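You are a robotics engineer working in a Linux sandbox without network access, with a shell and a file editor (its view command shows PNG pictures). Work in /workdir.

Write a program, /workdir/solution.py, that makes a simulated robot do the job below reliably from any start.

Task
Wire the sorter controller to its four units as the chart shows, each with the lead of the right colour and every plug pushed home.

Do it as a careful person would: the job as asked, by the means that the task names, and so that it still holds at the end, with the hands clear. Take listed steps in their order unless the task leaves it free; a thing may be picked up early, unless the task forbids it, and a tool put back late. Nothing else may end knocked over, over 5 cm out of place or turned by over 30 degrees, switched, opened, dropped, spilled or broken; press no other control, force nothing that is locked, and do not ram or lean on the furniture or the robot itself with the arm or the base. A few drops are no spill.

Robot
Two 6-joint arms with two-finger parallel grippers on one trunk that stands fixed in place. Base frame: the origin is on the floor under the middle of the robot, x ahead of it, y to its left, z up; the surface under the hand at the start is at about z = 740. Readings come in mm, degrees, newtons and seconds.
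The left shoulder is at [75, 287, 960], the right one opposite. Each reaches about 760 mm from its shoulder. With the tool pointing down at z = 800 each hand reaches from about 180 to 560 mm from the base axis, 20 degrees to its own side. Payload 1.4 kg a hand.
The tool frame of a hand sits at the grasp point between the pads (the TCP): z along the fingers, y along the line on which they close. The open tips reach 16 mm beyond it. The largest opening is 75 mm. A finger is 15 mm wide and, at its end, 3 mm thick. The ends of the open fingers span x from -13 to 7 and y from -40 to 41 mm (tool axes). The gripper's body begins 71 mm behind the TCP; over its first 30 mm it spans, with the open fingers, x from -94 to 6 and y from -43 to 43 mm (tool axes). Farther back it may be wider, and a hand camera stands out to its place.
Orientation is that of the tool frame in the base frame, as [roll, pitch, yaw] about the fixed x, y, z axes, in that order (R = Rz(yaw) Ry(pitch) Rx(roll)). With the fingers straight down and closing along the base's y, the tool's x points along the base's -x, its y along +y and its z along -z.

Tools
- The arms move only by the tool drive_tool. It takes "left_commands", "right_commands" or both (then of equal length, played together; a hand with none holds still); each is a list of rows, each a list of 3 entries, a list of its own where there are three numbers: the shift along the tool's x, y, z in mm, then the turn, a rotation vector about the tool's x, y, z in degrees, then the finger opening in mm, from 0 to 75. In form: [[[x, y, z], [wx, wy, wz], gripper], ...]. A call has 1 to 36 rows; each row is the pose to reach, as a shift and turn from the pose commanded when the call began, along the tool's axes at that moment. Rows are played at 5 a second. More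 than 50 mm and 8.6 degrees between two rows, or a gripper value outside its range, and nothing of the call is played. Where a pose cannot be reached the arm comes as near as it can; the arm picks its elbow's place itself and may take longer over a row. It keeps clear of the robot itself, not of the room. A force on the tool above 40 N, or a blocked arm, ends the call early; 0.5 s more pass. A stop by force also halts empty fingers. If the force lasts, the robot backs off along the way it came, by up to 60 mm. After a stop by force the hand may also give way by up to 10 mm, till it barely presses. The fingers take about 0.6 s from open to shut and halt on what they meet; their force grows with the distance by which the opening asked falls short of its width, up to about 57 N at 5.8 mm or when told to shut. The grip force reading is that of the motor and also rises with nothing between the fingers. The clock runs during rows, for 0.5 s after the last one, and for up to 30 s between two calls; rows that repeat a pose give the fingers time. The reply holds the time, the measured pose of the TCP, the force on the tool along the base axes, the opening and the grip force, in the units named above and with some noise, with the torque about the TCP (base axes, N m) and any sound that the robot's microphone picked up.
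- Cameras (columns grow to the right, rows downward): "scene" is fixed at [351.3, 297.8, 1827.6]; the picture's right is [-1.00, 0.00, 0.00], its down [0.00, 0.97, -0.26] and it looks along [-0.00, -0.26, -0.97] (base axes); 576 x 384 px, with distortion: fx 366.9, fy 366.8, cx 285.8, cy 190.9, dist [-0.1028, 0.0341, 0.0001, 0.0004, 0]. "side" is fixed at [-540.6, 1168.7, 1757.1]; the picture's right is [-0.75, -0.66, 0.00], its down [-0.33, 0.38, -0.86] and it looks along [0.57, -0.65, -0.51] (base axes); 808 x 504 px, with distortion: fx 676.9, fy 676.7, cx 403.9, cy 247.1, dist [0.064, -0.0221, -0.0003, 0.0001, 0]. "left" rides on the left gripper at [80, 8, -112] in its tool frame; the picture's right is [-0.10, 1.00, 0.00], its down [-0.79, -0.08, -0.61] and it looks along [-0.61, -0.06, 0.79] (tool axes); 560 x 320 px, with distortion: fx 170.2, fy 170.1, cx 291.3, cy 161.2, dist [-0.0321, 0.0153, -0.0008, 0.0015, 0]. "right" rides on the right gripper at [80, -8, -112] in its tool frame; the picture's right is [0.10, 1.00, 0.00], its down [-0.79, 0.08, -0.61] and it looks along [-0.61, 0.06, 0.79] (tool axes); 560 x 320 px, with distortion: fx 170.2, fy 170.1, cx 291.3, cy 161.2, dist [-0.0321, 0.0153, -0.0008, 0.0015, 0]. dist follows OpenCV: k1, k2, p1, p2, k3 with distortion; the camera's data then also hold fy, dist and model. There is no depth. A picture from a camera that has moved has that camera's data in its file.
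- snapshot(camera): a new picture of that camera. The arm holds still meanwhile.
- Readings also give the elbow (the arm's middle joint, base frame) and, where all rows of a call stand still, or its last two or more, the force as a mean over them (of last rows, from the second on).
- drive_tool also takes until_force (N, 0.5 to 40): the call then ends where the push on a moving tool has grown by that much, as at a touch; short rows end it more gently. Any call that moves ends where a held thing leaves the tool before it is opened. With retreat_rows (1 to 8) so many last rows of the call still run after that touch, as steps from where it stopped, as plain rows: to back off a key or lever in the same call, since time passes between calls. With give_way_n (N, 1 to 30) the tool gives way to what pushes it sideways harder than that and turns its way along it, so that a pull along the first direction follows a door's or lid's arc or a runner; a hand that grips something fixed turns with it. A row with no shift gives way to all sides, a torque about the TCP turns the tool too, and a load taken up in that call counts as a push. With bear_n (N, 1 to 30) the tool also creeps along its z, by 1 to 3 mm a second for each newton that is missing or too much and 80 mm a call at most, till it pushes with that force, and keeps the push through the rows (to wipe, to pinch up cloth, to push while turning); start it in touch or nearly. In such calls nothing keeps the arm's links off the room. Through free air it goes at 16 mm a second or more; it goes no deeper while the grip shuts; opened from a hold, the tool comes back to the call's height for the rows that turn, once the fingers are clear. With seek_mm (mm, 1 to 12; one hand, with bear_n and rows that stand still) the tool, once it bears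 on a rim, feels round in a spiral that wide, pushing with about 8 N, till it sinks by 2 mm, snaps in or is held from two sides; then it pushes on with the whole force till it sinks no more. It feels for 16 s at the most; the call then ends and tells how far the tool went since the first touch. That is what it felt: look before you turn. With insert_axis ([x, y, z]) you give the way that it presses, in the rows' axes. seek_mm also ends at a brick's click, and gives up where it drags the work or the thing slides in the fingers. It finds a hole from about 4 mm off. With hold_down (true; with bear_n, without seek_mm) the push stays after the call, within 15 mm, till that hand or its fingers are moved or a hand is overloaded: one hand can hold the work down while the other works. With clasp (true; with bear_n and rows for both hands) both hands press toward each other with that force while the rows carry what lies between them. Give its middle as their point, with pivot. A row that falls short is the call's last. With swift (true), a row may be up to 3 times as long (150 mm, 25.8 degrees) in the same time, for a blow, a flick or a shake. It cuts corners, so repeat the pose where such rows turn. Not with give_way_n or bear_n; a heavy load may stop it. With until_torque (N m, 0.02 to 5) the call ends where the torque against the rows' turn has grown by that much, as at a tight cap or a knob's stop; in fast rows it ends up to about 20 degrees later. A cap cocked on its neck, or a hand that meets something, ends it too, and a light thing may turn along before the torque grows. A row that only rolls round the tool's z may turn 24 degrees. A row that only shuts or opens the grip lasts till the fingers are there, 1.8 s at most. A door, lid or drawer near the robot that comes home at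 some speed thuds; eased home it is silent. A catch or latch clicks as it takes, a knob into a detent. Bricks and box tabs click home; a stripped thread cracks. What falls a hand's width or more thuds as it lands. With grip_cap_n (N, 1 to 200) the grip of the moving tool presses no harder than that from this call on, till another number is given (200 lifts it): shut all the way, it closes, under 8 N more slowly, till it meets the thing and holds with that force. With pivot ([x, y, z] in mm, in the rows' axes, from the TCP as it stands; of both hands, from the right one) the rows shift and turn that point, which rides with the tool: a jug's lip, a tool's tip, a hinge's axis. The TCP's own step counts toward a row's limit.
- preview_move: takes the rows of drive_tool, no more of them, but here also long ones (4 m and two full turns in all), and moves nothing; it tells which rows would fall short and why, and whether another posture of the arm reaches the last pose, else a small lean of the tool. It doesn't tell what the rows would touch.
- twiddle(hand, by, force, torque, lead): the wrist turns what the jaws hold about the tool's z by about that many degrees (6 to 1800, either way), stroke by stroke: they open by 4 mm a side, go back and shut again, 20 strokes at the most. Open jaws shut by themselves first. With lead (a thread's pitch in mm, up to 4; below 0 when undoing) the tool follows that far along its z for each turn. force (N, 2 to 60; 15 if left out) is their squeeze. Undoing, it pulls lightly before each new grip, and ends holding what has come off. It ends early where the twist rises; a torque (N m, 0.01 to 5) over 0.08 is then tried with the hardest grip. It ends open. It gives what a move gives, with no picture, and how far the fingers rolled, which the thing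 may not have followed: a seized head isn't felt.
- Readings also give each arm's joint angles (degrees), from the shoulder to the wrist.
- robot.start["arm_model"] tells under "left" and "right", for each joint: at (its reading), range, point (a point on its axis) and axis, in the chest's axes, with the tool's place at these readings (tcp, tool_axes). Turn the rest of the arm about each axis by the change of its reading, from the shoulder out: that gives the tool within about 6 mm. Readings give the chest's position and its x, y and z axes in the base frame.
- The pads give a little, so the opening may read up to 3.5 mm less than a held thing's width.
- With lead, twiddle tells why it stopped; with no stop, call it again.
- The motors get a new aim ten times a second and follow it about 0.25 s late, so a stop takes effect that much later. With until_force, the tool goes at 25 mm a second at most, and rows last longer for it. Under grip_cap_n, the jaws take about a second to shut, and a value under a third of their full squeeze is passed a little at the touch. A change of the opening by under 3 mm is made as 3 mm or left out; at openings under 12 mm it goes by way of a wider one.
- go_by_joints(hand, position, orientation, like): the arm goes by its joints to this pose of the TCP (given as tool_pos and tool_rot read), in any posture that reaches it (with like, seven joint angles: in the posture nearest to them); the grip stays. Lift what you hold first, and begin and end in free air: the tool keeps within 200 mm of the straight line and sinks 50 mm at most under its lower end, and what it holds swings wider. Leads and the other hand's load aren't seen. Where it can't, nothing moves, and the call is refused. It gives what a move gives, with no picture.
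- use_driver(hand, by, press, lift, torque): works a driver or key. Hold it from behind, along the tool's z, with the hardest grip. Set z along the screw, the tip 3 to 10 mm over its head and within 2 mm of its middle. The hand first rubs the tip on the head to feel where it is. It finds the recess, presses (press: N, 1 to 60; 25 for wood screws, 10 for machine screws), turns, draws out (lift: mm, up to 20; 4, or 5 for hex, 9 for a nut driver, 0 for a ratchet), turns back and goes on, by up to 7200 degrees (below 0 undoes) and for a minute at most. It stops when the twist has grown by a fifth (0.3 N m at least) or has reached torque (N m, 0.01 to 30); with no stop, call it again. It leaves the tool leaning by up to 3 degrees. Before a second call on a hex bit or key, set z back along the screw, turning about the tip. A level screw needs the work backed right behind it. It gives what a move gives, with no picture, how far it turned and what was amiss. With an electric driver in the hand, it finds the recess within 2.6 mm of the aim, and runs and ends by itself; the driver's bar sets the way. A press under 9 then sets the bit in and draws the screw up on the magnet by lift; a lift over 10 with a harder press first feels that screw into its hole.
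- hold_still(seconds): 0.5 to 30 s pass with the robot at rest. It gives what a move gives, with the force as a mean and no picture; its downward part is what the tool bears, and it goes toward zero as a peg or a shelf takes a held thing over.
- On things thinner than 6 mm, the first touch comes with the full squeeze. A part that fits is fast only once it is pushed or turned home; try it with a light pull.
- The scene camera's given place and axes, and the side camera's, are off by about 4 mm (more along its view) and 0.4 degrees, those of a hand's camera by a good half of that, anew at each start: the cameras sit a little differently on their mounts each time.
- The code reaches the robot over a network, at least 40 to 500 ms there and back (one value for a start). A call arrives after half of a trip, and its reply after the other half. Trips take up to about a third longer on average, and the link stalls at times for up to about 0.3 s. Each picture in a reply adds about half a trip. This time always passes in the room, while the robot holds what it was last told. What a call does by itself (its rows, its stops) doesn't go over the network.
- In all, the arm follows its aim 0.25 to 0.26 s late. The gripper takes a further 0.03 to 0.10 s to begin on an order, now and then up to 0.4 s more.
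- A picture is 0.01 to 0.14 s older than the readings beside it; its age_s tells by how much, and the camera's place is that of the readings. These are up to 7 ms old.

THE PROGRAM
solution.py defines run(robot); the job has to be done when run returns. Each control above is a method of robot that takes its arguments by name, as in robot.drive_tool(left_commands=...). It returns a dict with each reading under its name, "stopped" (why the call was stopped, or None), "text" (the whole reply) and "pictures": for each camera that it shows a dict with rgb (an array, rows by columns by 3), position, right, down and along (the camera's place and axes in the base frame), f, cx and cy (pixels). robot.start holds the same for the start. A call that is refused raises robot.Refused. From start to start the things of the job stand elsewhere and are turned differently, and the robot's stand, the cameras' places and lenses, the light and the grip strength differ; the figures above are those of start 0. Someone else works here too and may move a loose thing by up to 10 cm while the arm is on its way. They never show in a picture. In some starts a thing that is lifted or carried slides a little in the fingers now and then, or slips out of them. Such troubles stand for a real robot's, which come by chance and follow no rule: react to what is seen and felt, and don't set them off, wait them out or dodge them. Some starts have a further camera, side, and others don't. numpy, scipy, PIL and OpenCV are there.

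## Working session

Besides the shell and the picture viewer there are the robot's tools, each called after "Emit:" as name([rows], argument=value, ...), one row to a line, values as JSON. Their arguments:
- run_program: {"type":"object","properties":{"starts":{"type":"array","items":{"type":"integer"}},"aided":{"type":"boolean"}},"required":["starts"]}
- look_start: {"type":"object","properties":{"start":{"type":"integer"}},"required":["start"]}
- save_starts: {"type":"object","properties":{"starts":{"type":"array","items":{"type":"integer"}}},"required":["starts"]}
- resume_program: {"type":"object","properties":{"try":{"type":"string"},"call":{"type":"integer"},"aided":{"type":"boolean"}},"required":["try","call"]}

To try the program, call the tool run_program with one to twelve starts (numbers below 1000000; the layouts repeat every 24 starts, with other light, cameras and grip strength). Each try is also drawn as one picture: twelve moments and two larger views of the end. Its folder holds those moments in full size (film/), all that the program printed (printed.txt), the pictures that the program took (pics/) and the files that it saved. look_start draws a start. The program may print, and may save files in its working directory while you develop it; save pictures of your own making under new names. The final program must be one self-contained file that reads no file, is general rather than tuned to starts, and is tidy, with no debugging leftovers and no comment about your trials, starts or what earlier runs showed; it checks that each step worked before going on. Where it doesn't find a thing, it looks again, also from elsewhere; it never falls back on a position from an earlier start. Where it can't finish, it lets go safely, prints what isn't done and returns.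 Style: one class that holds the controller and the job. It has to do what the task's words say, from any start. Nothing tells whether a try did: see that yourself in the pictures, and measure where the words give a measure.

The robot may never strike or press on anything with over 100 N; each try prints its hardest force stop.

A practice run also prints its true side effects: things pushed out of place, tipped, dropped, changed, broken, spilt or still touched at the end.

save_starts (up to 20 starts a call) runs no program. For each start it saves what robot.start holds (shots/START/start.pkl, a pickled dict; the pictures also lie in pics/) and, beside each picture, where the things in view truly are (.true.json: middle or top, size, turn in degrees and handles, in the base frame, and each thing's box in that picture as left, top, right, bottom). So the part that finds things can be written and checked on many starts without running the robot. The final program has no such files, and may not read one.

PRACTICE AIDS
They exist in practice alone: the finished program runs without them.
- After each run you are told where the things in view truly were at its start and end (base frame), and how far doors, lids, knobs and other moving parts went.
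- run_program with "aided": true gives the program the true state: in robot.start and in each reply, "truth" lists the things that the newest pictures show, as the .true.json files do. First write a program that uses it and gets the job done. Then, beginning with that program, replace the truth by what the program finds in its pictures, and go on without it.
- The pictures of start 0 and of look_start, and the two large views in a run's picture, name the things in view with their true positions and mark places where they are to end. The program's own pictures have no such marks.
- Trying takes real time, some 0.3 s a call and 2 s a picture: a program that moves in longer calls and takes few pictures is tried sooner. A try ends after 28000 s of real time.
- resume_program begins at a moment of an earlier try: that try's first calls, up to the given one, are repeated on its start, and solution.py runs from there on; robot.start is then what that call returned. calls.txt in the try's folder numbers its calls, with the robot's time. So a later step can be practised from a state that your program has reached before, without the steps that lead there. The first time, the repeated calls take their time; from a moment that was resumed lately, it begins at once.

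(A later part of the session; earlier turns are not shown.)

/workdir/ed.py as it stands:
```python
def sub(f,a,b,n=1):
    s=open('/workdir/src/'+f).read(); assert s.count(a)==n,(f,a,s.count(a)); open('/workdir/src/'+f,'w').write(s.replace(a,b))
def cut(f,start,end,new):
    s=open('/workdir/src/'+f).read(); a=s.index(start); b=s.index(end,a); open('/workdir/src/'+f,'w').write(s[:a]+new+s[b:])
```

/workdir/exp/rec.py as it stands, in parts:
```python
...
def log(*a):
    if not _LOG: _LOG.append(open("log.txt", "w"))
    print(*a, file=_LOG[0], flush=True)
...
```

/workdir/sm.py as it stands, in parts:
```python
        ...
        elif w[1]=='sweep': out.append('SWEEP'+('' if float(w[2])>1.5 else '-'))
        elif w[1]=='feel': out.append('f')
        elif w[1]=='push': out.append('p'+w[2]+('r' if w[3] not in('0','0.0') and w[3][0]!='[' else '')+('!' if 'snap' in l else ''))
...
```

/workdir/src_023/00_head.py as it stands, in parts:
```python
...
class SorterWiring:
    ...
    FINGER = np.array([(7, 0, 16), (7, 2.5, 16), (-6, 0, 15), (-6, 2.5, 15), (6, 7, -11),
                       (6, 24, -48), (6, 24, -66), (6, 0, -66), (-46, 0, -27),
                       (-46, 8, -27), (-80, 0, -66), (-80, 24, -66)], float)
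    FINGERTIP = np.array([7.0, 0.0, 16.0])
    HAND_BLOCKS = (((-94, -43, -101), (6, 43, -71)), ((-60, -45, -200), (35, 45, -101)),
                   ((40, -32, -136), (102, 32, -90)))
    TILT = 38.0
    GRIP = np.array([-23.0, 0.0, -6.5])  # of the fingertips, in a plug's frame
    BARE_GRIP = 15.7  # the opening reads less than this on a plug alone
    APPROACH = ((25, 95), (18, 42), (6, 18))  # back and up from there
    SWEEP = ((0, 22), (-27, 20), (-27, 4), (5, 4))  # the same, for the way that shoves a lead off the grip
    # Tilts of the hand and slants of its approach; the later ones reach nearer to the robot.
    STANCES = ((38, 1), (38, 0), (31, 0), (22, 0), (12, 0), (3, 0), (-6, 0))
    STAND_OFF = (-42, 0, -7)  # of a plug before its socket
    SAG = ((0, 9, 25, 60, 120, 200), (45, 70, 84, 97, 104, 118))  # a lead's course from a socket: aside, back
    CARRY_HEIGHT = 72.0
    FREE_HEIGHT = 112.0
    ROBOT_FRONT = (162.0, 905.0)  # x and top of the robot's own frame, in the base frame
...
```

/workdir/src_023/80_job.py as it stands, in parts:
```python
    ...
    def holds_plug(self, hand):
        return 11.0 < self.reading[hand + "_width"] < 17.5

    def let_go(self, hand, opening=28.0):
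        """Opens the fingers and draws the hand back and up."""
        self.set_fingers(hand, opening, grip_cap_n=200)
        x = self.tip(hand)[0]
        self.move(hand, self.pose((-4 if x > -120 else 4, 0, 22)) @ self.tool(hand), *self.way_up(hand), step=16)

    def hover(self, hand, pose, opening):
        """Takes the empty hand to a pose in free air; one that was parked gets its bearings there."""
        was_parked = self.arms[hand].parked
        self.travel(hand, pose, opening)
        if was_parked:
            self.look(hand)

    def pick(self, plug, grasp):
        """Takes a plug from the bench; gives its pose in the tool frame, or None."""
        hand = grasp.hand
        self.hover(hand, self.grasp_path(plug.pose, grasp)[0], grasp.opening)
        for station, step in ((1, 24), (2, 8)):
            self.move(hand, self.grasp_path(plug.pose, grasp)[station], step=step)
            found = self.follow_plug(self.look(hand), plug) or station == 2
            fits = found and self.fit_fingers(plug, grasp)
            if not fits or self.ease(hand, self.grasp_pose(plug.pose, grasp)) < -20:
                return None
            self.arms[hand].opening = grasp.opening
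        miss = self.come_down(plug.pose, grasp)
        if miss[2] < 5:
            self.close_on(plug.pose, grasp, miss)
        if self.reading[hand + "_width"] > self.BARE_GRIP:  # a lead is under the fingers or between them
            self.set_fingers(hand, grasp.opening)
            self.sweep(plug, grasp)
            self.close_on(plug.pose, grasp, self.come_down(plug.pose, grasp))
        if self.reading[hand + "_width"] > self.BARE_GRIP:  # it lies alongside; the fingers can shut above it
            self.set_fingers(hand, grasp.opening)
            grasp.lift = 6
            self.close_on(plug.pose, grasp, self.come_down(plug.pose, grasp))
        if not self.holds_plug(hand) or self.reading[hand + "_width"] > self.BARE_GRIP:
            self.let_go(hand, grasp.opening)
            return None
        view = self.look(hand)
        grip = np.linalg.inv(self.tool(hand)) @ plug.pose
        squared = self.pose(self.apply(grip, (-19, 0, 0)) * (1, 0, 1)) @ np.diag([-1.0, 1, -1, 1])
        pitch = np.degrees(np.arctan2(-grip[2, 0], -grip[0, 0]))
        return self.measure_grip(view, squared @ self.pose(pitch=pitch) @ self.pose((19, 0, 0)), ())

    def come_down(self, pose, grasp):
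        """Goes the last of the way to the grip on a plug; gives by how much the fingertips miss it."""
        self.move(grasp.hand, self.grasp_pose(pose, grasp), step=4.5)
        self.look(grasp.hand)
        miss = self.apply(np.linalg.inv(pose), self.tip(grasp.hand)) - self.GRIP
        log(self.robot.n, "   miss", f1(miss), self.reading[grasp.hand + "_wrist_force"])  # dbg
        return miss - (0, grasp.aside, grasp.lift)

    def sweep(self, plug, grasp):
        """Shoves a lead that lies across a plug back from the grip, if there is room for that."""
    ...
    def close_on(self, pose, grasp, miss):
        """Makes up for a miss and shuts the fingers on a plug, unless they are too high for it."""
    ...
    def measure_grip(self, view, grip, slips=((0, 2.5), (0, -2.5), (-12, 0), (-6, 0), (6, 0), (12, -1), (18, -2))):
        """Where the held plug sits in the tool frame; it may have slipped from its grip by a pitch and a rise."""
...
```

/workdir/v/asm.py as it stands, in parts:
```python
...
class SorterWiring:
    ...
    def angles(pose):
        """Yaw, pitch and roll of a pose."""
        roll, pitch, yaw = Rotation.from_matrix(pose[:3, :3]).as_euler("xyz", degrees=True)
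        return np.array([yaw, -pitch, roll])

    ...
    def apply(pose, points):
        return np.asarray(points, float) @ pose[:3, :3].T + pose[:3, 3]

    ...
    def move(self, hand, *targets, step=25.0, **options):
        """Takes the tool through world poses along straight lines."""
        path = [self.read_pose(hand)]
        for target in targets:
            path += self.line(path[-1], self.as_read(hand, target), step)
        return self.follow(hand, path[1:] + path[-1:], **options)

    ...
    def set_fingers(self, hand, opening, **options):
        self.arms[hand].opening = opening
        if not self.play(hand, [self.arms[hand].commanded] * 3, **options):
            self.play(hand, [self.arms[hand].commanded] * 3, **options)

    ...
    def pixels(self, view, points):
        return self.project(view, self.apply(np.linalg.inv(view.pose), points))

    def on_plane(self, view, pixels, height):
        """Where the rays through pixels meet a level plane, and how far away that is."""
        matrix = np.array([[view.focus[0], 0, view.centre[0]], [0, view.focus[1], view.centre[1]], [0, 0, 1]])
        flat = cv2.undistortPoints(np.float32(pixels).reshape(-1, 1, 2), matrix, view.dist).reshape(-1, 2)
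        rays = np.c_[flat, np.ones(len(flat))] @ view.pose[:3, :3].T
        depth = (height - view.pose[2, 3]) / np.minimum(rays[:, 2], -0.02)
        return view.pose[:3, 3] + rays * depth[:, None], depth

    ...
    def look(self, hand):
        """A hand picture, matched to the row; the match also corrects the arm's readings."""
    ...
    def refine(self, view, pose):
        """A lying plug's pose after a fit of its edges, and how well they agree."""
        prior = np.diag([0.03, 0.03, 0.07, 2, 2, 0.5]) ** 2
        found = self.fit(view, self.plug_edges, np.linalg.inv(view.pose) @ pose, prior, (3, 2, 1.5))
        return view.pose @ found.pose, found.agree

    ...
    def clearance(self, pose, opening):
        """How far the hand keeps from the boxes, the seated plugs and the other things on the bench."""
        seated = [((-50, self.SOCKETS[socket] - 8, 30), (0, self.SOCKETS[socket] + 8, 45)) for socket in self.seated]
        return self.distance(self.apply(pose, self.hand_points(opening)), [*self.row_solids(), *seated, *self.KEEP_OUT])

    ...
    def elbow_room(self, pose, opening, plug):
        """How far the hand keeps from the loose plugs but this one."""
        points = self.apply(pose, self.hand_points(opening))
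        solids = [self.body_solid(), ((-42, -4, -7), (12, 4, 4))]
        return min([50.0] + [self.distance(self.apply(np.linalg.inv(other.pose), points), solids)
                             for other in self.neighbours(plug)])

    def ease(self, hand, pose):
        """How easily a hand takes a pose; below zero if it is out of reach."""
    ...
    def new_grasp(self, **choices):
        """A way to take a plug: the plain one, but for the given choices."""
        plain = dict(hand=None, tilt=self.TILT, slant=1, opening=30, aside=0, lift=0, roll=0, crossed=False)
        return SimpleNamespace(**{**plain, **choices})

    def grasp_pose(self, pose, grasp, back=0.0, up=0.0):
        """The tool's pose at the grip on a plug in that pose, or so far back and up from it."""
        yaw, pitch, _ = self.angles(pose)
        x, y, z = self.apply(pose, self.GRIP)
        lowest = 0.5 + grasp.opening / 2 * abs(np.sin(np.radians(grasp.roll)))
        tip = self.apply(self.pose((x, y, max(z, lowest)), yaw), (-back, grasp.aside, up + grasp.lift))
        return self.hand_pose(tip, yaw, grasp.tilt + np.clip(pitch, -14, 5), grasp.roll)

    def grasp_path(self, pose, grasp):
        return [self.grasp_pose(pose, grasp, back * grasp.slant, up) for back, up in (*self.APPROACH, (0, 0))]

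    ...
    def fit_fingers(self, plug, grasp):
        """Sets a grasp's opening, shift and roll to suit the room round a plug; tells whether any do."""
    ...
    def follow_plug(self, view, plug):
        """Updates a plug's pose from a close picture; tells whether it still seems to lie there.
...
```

```bash
cd /workdir && python3 - <<'E'
from ed import *
sub('00_head.py',"    BARE_GRIP = 15.7  # the opening reads less than this on a plug alone\n","    BARE_GRIP = 15.45  # the opening reads less than this on a plug alone\n    EDGE_GRIP = ((17.5, 20.5), (18, 40))  # the opening on a plug that stands on an edge, and its roll\n")
cut('80_job.py',"    def pick(self, plug, grasp):","    def come_down",'''    def pick(self, plug, grasp):
        """Takes a plug from the bench; gives its pose in the tool frame, or None."""
        hand, views = grasp.hand, []
        self.hover(hand, self.grasp_path(plug.pose, grasp)[0], grasp.opening)
        for station, step in ((1, 24), (2, 8)):
            self.move(hand, self.grasp_path(plug.pose, grasp)[station], step=step)
            views.append(self.look(hand))
            fits = (self.follow_plug(views[-1], plug) or station == 2) and self.fit_fingers(plug, grasp)
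            if not fits or self.ease(hand, self.grasp_pose(plug.pose, grasp)) < -20:
                return None
            self.arms[hand].opening = grasp.opening
        if not self.grip_alone(plug, grasp, views):
            self.let_go(hand, grasp.opening)
            return None
        view = self.look(hand)
        grip = np.linalg.inv(self.tool(hand)) @ plug.pose
        squared = self.pose(self.apply(grip, (-19, 0, 0)) * (1, 0, 1)) @ np.diag([-1.0, 1, -1, 1])
        pitch = np.degrees(np.arctan2(-grip[2, 0], -grip[0, 0]))
        return self.measure_grip(view, squared @ self.pose(pitch=pitch) @ self.pose((19, 0, 0)), ())

    def grip_alone(self, plug, grasp, views):
        """Shuts the fingers on a plug, in one way after another until they hold it squarely and with nothing else."""
        def width():
            return self.reading[hand + "_width"]

        hand = grasp.hand
        miss = self.come_down(plug.pose, grasp)
        if miss[2] < 5:
            self.close_on(plug.pose, grasp, miss)
        if self.EDGE_GRIP[0][0] < width() < self.EDGE_GRIP[0][1]:
            self.grip_on_edge(plug, grasp, views)
        if width() > self.BARE_GRIP:  # a lead is under the fingers or between them
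            self.set_fingers(hand, grasp.opening)
            self.sweep(plug, grasp)
            self.close_on(plug.pose, grasp, self.come_down(plug.pose, grasp))
        if width() > self.BARE_GRIP:  # it lies alongside; the fingers can shut above it
            self.set_fingers(hand, grasp.opening)
            grasp.lift = 6
            self.close_on(plug.pose, grasp, self.come_down(plug.pose, grasp))
        return self.holds_plug(hand) and width() < self.BARE_GRIP

    def grip_on_edge(self, plug, grasp, views):
        """Shuts rolled fingers on a plug that its lead holds on an edge; the pictures tell which way it is rolled."""
        hand, yaw = grasp.hand, self.angles(plug.pose)[0]
        roll = np.interp(self.reading[hand + "_width"], *self.EDGE_GRIP)
        middle = self.on_plane(views[0], self.pixels(views[0], self.apply(plug.pose, [(-14, 0, 0)])), 10.0)[0][0]
        poses = [self.pose(middle, yaw, 0, way * roll) @ self.pose((14, 0, 0)) for way in (-1, 1)]
        pose = max(poses, key=lambda pose: sum(self.refine(view, pose)[1] for view in views))
        rolled = self.new_grasp(hand=hand, tilt=grasp.tilt, roll=np.clip(self.angles(pose)[2], -24, 24))
        tool = self.grasp_pose(pose, rolled)
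        room = min(self.clearance(tool, rolled.opening) - 2, self.elbow_room(tool, rolled.opening, plug))
        log(self.robot.n, "   edge", round(self.angles(pose)[2]), "%.1f %.1f" % (room, self.ease(hand, tool)), *["%.2f" % self.refine(view, p)[1] for p in poses for view in views])  # dbg
        if room > 1 and self.ease(hand, tool) > -5:
            self.set_fingers(hand, rolled.opening)
            self.close_on(pose, rolled, self.come_down(pose, rolled))
            if self.reading[hand + "_width"] < self.BARE_GRIP:
                plug.pose = pose

''')
s=open('sm.py').read().replace("        elif w[1]=='feel'","        elif w[1]=='edge': out.append('EDGE'+w[2])\n        elif w[1]=='feel'"); open('sm.py','w').write(s)
E
python3 mk.py job
```

```text
1696 lines
```

Emit:
run_program(starts=[97,70,98,121,118,122], aided=true)

```text
start 97: the program ran to its end; ended at 467 s after 296 calls; force stops 1, the hardest at 40 N; side effects: none; picture: runs/051_start97/film.png
truly, at the start (base frame, mm): yellow lead middle [309.0, 313.0, 716.0]; yellow plug middle [405.0, 492.0, 749.0], turned -95.0 degrees; yellow plug middle [371.0, 103.0, 750.0], turned -112.0 degrees; red lead middle [442.0, 375.0, 743.0]; red plug middle [548.0, 491.0, 747.0], turned -109.0 degrees; red plug middle [454.0, 217.0, 747.0], turned -109.0 degrees; white lead middle [463.0, -142.0, 743.0]; white plug middle [510.0, 67.0, 747.0], turned -79.0 degrees; white plug middle [587.0, -316.0, 747.0], turned -79.0 degrees; blue lead middle [510.0, -148.0, 743.0]; blue plug middle [502.0, 14.0, 747.0], turned -63.0 degrees; blue plug middle [636.0, -243.0, 747.0], turned -63.0 degrees; bearing ball middle [447.0, -513.0, 761.0], turned -90.0 degrees; bearing ball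 middle [447.0, -555.0, 761.0], turned -90.0 degrees; bearing ball middle [489.0, -513.0, 761.0], turned -90.0 degrees; bearing ball middle [447.0, -597.0, 761.0], turned -90.0 degrees
truly, at the end (base frame, mm): yellow lead middle [398.0, 264.0, 755.0]; yellow plug middle [525.0, 395.0, 778.0], turned -90.0 degrees; yellow plug middle [525.0, 130.0, 778.0], turned -90.0 degrees; red lead middle [443.0, 160.0, 769.0]; red plug middle [524.0, 290.0, 778.0], turned -90.0 degrees; red plug middle [523.0, 30.0, 778.0], turned -89.0 degrees; white lead middle [397.0, 47.0, 755.0]; white plug middle [524.0, 180.0, 778.0], turned -90.0 degrees; white plug middle [524.0, -80.0, 778.0], turned -90.0 degrees; blue lead middle [448.0, -57.0, 767.0]; blue plug middle [525.0, 80.0, 778.0], turned -90.0 degrees; blue plug middle [524.0, -184.0, 778.0], turned -92.0 degrees; bearing ball middle [447.0, -513.0, 761.0], turned -90.0 degrees; bearing ball middle [447.0, -555.0, 761.0], turned -90.0 degrees; bearing ball middle [489.0, -513.0, 761.0], turned -90.0 degrees; bearing ball middle [447.0, -597.0, 761.0], turned -90.0 degrees
All eight plugs are home.

start 70: the program ran to its end; ended at 636 s after 384 calls; force stops 0; side effects: none; picture: runs/051_start70/film.png
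truly, at the start (base frame, mm): yellow lead middle [305.0, 229.0, 711.0]; yellow plug middle [392.0, 409.0, 750.0], turned -93.0 degrees; yellow plug middle [373.0, 22.0, 750.0], turned -111.0 degrees; red lead middle [485.0, 258.0, 743.0]; red plug middle [476.0, 100.0, 747.0], turned -117.0 degrees; white lead middle [392.0, -253.0, 743.0]; white plug middle [423.0, -28.0, 747.0], turned -74.0 degrees; white plug middle [532.0, -402.0, 747.0], turned -74.0 degrees; blue lead middle [396.0, -225.0, 743.0]; blue plug middle [477.0, -88.0, 747.0], turned -96.0 degrees; blue plug middle [444.0, -376.0, 747.0], turned -96.0 degrees
truly, at the end (base frame, mm): yellow lead middle [401.0, 153.0, 755.0]; yellow plug middle [526.0, 295.0, 778.0], turned -90.0 degrees; yellow plug middle [525.0, 29.0, 778.0], turned -89.0 degrees; red lead middle [444.0, 60.0, 766.0]; red plug middle [524.0, 190.0, 778.0], turned -91.0 degrees; red plug middle [523.0, -70.0, 778.0], turned -89.0 degrees; white lead middle [400.0, -75.0, 757.0]; white plug middle [524.0, 80.0, 778.0], turned -90.0 degrees; white plug middle [523.0, -180.0, 777.0], turned -91.0 degrees; blue lead middle [446.0, -152.0, 762.0]; blue plug middle [525.0, -20.0, 778.0], turned -90.0 degrees; blue plug middle [525.0, -285.0, 778.0], turned -90.0 degrees; bearing ball middle [447.0, -613.0, 761.0], turned -90.0 degrees; bearing ball middle [489.0, -613.0, 761.0], turned -90.0 degrees; bearing ball middle [447.0, -655.0, 761.0], turned -90.0 degrees; sorting cup middle [543.0, -535.0, 762.0], turned -90.0 degrees
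All eight plugs are home.

start 98: the program ran to its end; ended at 423 s after 272 calls; force stops 1, the hardest at 40 N; side effects: none; picture: runs/051_start98/film.png
truly, at the start (base frame, mm): yellow lead middle [332.0, 160.0, 743.0]; yellow plug middle [441.0, 344.0, 747.0], turned -96.0 degrees; yellow plug middle [400.0, -44.0, 747.0], turned -96.0 degrees; red lead middle [387.0, 143.0, 743.0]; red plug middle [447.0, 289.0, 747.0], turned -89.0 degrees; red plug middle [452.0, -1.0, 747.0], turned -89.0 degrees; white lead middle [304.0, -298.0, 713.0]; white plug middle [404.0, -121.0, 749.0], turned -97.0 degrees; white plug middle [355.0, -509.0, 752.0], turned -115.0 degrees; blue lead middle [394.0, -271.0, 743.0]; blue plug middle [498.0, -151.0, 747.0], turned -107.0 degrees; blue plug middle [413.0, -429.0, 747.0], turned -107.0 degrees
truly, at the end (base frame, mm): yellow lead middle [398.0, 61.0, 756.0]; yellow plug middle [525.0, 195.0, 778.0], turned -90.0 degrees; yellow plug middle [525.0, -71.0, 778.0], turned -89.0 degrees; red lead middle [446.0, -40.0, 759.0]; red plug middle [524.0, 90.0, 778.0], turned -91.0 degrees; red plug middle [523.0, -170.0, 777.0], turned -90.0 degrees; white lead middle [398.0, -153.0, 757.0]; white plug middle [523.0, -20.0, 778.0], turned -91.0 degrees; white plug middle [524.0, -280.0, 778.0], turned -90.0 degrees; blue lead middle [450.0, -253.0, 758.0]; blue plug middle [525.0, -120.0, 778.0], turned -90.0 degrees; blue plug middle [525.0, -385.0, 778.0], turned -90.0 degrees; sorting cup middle [543.0, -635.0, 762.0], turned -90.0 degrees; hand wheel middle [418.0, 685.0, 748.0], turned -90.0 degrees; bearing ball middle [447.0, -713.0, 761.0], turned -90.0 degrees; bearing ball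 middle [489.0, -713.0, 761.0], turned -90.0 degrees
All eight plugs are home.

start 121: the program ran to its end; ended at 608 s after 298 calls; force stops 0; side effects: none; picture: runs/051_start121/film.png
truly, at the start (base frame, mm): yellow lead middle [309.0, 313.0, 716.0]; yellow plug middle [405.0, 492.0, 749.0], turned -95.0 degrees; yellow plug middle [371.0, 103.0, 750.0], turned -112.0 degrees; red lead middle [442.0, 374.0, 743.0]; red plug middle [548.0, 491.0, 747.0], turned -109.0 degrees; red plug middle [454.0, 217.0, 747.0], turned -109.0 degrees; white lead middle [463.0, -142.0, 743.0]; white plug middle [510.0, 67.0, 747.0], turned -79.0 degrees; white plug middle [587.0, -316.0, 747.0], turned -79.0 degrees; blue lead middle [510.0, -148.0, 743.0]; blue plug middle [502.0, 14.0, 747.0], turned -63.0 degrees; blue plug middle [635.0, -243.0, 747.0], turned -63.0 degrees
truly, at the end (base frame, mm): yellow lead middle [398.0, 264.0, 755.0]; yellow plug middle [526.0, 395.0, 778.0], turned -90.0 degrees; yellow plug middle [526.0, 130.0, 778.0], turned -90.0 degrees; red lead middle [443.0, 160.0, 767.0]; red plug middle [524.0, 290.0, 778.0], turned -90.0 degrees; red plug middle [523.0, 30.0, 777.0], turned -90.0 degrees; white lead middle [397.0, 43.0, 756.0]; white plug middle [524.0, 180.0, 778.0], turned -90.0 degrees; white plug middle [524.0, -80.0, 778.0], turned -90.0 degrees; blue lead middle [448.0, -57.0, 758.0]; blue plug middle [525.0, 80.0, 778.0], turned -90.0 degrees; blue plug middle [525.0, -185.0, 778.0], turned -90.0 degrees; bearing ball middle [447.0, -513.0, 761.0], turned -90.0 degrees; bearing ball middle [447.0, -555.0, 761.0], turned -90.0 degrees; bearing ball middle [489.0, -513.0, 761.0], turned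 -90.0 degrees; bearing ball middle [447.0, -597.0, 761.0], turned -90.0 degrees
All eight plugs are home.

start 118: the program ran to its end; ended at 419 s after 246 calls; force stops 0; side effects: none; picture: runs/051_start118/film.png
truly, at the start (base frame, mm): yellow lead middle [305.0, 229.0, 711.0]; yellow plug middle [392.0, 409.0, 750.0], turned -93.0 degrees; yellow plug middle [373.0, 22.0, 750.0], turned -111.0 degrees; red lead middle [485.0, 258.0, 743.0]; red plug middle [607.0, 359.0, 747.0], turned -117.0 degrees; red plug middle [476.0, 100.0, 747.0], turned -117.0 degrees; white lead middle [392.0, -253.0, 743.0]; white plug middle [423.0, -28.0, 747.0], turned -74.0 degrees; white plug middle [532.0, -402.0, 747.0], turned -74.0 degrees; blue lead middle [396.0, -225.0, 743.0]; blue plug middle [477.0, -88.0, 747.0], turned -96.0 degrees; blue plug middle [444.0, -376.0, 747.0], turned -96.0 degrees
truly, at the end (base frame, mm): yellow lead middle [402.0, 150.0, 755.0]; yellow plug middle [526.0, 295.0, 778.0], turned -90.0 degrees; yellow plug middle [526.0, 30.0, 778.0], turned -90.0 degrees; red lead middle [444.0, 61.0, 766.0]; red plug middle [524.0, 190.0, 778.0], turned -91.0 degrees; red plug middle [524.0, -70.0, 778.0], turned -90.0 degrees; white lead middle [399.0, -74.0, 758.0]; white plug middle [524.0, 80.0, 778.0], turned -90.0 degrees; white plug middle [524.0, -180.0, 778.0], turned -90.0 degrees; blue lead middle [450.0, -153.0, 758.0]; blue plug middle [525.0, -20.0, 778.0], turned -90.0 degrees; blue plug middle [525.0, -285.0, 778.0], turned -90.0 degrees; bearing ball middle [447.0, -613.0, 761.0], turned -90.0 degrees; bearing ball middle [489.0, -613.0, 761.0], turned -90.0 degrees; sorting cup middle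 [543.0, -535.0, 762.0], turned -90.0 degrees; bearing ball middle [447.0, -655.0, 761.0], turned -90.0 degrees
All eight plugs are home.

start 122: the program ran to its end; ended at 400 s after 263 calls; force stops 0; side effects: none; picture: runs/051_start122/film.png
truly, at the start (base frame, mm): yellow lead middle [332.0, 160.0, 743.0]; yellow plug middle [441.0, 344.0, 747.0], turned -96.0 degrees; yellow plug middle [400.0, -44.0, 747.0], turned -96.0 degrees; red lead middle [387.0, 143.0, 743.0]; red plug middle [447.0, 289.0, 747.0], turned -89.0 degrees; red plug middle [452.0, -1.0, 747.0], turned -89.0 degrees; white lead middle [304.0, -298.0, 713.0]; white plug middle [404.0, -121.0, 749.0], turned -97.0 degrees; white plug middle [355.0, -509.0, 752.0], turned -115.0 degrees; blue lead middle [394.0, -271.0, 743.0]; blue plug middle [498.0, -151.0, 747.0], turned -107.0 degrees; blue plug middle [413.0, -429.0, 747.0], turned -107.0 degrees
truly, at the end (base frame, mm): yellow lead middle [399.0, 60.0, 755.0]; yellow plug middle [525.0, 195.0, 778.0], turned -91.0 degrees; yellow plug middle [525.0, -70.0, 778.0], turned -89.0 degrees; red lead middle [443.0, -41.0, 766.0]; red plug middle [524.0, 90.0, 778.0], turned -90.0 degrees; red plug middle [523.0, -170.0, 777.0], turned -90.0 degrees; white lead middle [397.0, -151.0, 757.0]; white plug middle [524.0, -20.0, 778.0], turned -90.0 degrees; white plug middle [524.0, -280.0, 778.0], turned -90.0 degrees; blue lead middle [449.0, -253.0, 758.0]; blue plug middle [525.0, -120.0, 778.0], turned -90.0 degrees; blue plug middle [525.0, -385.0, 778.0], turned -90.0 degrees; sorting cup middle [543.0, -635.0, 762.0], turned -90.0 degrees; bearing ball middle [447.0, -713.0, 761.0], turned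 -90.0 degrees; scrap tray middle [608.0, 480.0, 755.0], turned -90.0 degrees; bearing ball middle [489.0, -713.0, 761.0], turned -90.0 degrees
All eight plugs are home.
```

```bash
cd /workdir && python3 sm.py '051*' | cut -c1-330 | sed 's/Counter({[^}]*})$//'; grep -A5 " edge " runs/051*/log.txt | cut -c10-190
```

```text
051_start118 
 14 shift GATES: l[38,1,34,0,-12] w14.9 put[-28,350 30B ok, 54C ok, 78DX ok, 102A ok, 125GATES ok, 155SENSOR ok, 
 181 COUNTER: r w15.2 pitch-11 f f f f f p22 p27! 211BELT ok, 
END 418.9 [] Counter() 
051_start121 
 17 shift COUNTER: haul right 4 pinch2.9 33B ok, 58A ok, 82C[38,1,30,0,0] ok, 106D ok, 146BELT[38,1,30,-2,0] ok, 169COUNTER ok, 194GATES ok, 
 218 SENSOR: l w15.1 f f p22 p27 
 243 push again SENSOR: w14.9 p22! 
 268 push again GATES: w14.9 p22 p27 p31 
END 607.6 [] Counter() 
051_start122 
 13 shift BELT: r[38,0,34,0,0] w15.1 put[-28,-415 29B ok, 52C ok, 
 76 D: r w15.0 STOP(stopped in row 8 (right hand) 91D ok, 116A ok, 
 139 COUNTER: r w15.1 pitch-10 f p22 p27! 167BELT ok, 191GATES ok, 
 214 SENSOR: l w15.1 f p22 p27 
 237 push again SENSOR: w15.1 p22! 
END 400.1 [] Counter({'D': 1}) 
051_start70 
 14 shift GATES: l[38,1,34,0,-12] w15.1 put[-28,350 
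 30 B: l w18.7 EDGE-27 SWEEP w15.1 f p22 p27 seatB,3.6,0.84,1.00 
 70 push again B: w15.1 p22! 85C ok, 109DX ok, 133A ok, 160GATES ok, 188SENSOR ok, 
 213 COUNTER: r w16.9 SWEEP w14.8 f p22 f f p22 f f f f f f f p22 put[-28,-290 
 260 BELT: haul right 22 pinch3.2 
 277 COUNTER: r[-6,0,26,2,-12] SWEEP- w15.1 put[-28,-140 
 300 BELT: r w15.8 SWEEP w0.0 325COUNTER ok, 349BELT ok, 
END 636.0 [] Counter({'COUNTER': 1, 'BELT': 1}) 
051_start97 
 14 B: l w15.2 f STOP(stopped in row 8 (left hand)) p22 p16 p27! 
 43 shift COUNTER: haul right 3 pinch2.5 59A ok, 82C ok, 105D ok, 130GATES ok, 153SENSOR ok, 
 178 COUNTER: r w15.2 pitch-4 f p22! 
 201 BELT: haul right 5 pinch3.0 
 216 BELT: r w6.2 232BELT[38,1,34,0,-12] ok, 
 268 push again GATES: w14.8 p22 p27 p31 
END 466.6 [] Counter({'BELT': 1}) 
051_start98 
 13 shift BELT: r[38,0,34,0,0] w15.2 put[-28,-415 29B ok, 52C ok, 76D ok, 99A ok, 
 122 COUNTER: r STOP(stopped in row 1 (right hand) w14.7 pitch-13 f p22 p27 seatCOUNTER,7.0,0.84,0.00 
 146 push again COUNTER: w14.7 p22! 162BELT ok, 186GATES ok, 
 209 SENSOR: l w15.2 f p22 p27! seatBELT,3.6,0.75,1.00 
 244 push again BELT: w14.7 p22 p27 p31 
END 422.5 [] Counter() 
start70/log.txt:39    edge -27 49.0 84.1 0.93 0.79 0.40 0.31
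start70/log.txt-42    miss [4.0 -2.1 7.1] [-0.3, 0.3, 1.9]
start70/log.txt-44    miss [3.7 -2.9 6.5] [-4.3, 5.5, 8.3]
start70/log.txt-46    miss [3.9 -2.6 6.7] [-4.1, 4.0, 7.9]
start70/log.txt-48    sweep 23.2
start70/log.txt-51    miss [0.9 -1.8 2.8] [-2.9, 1.6, 3.4]
```

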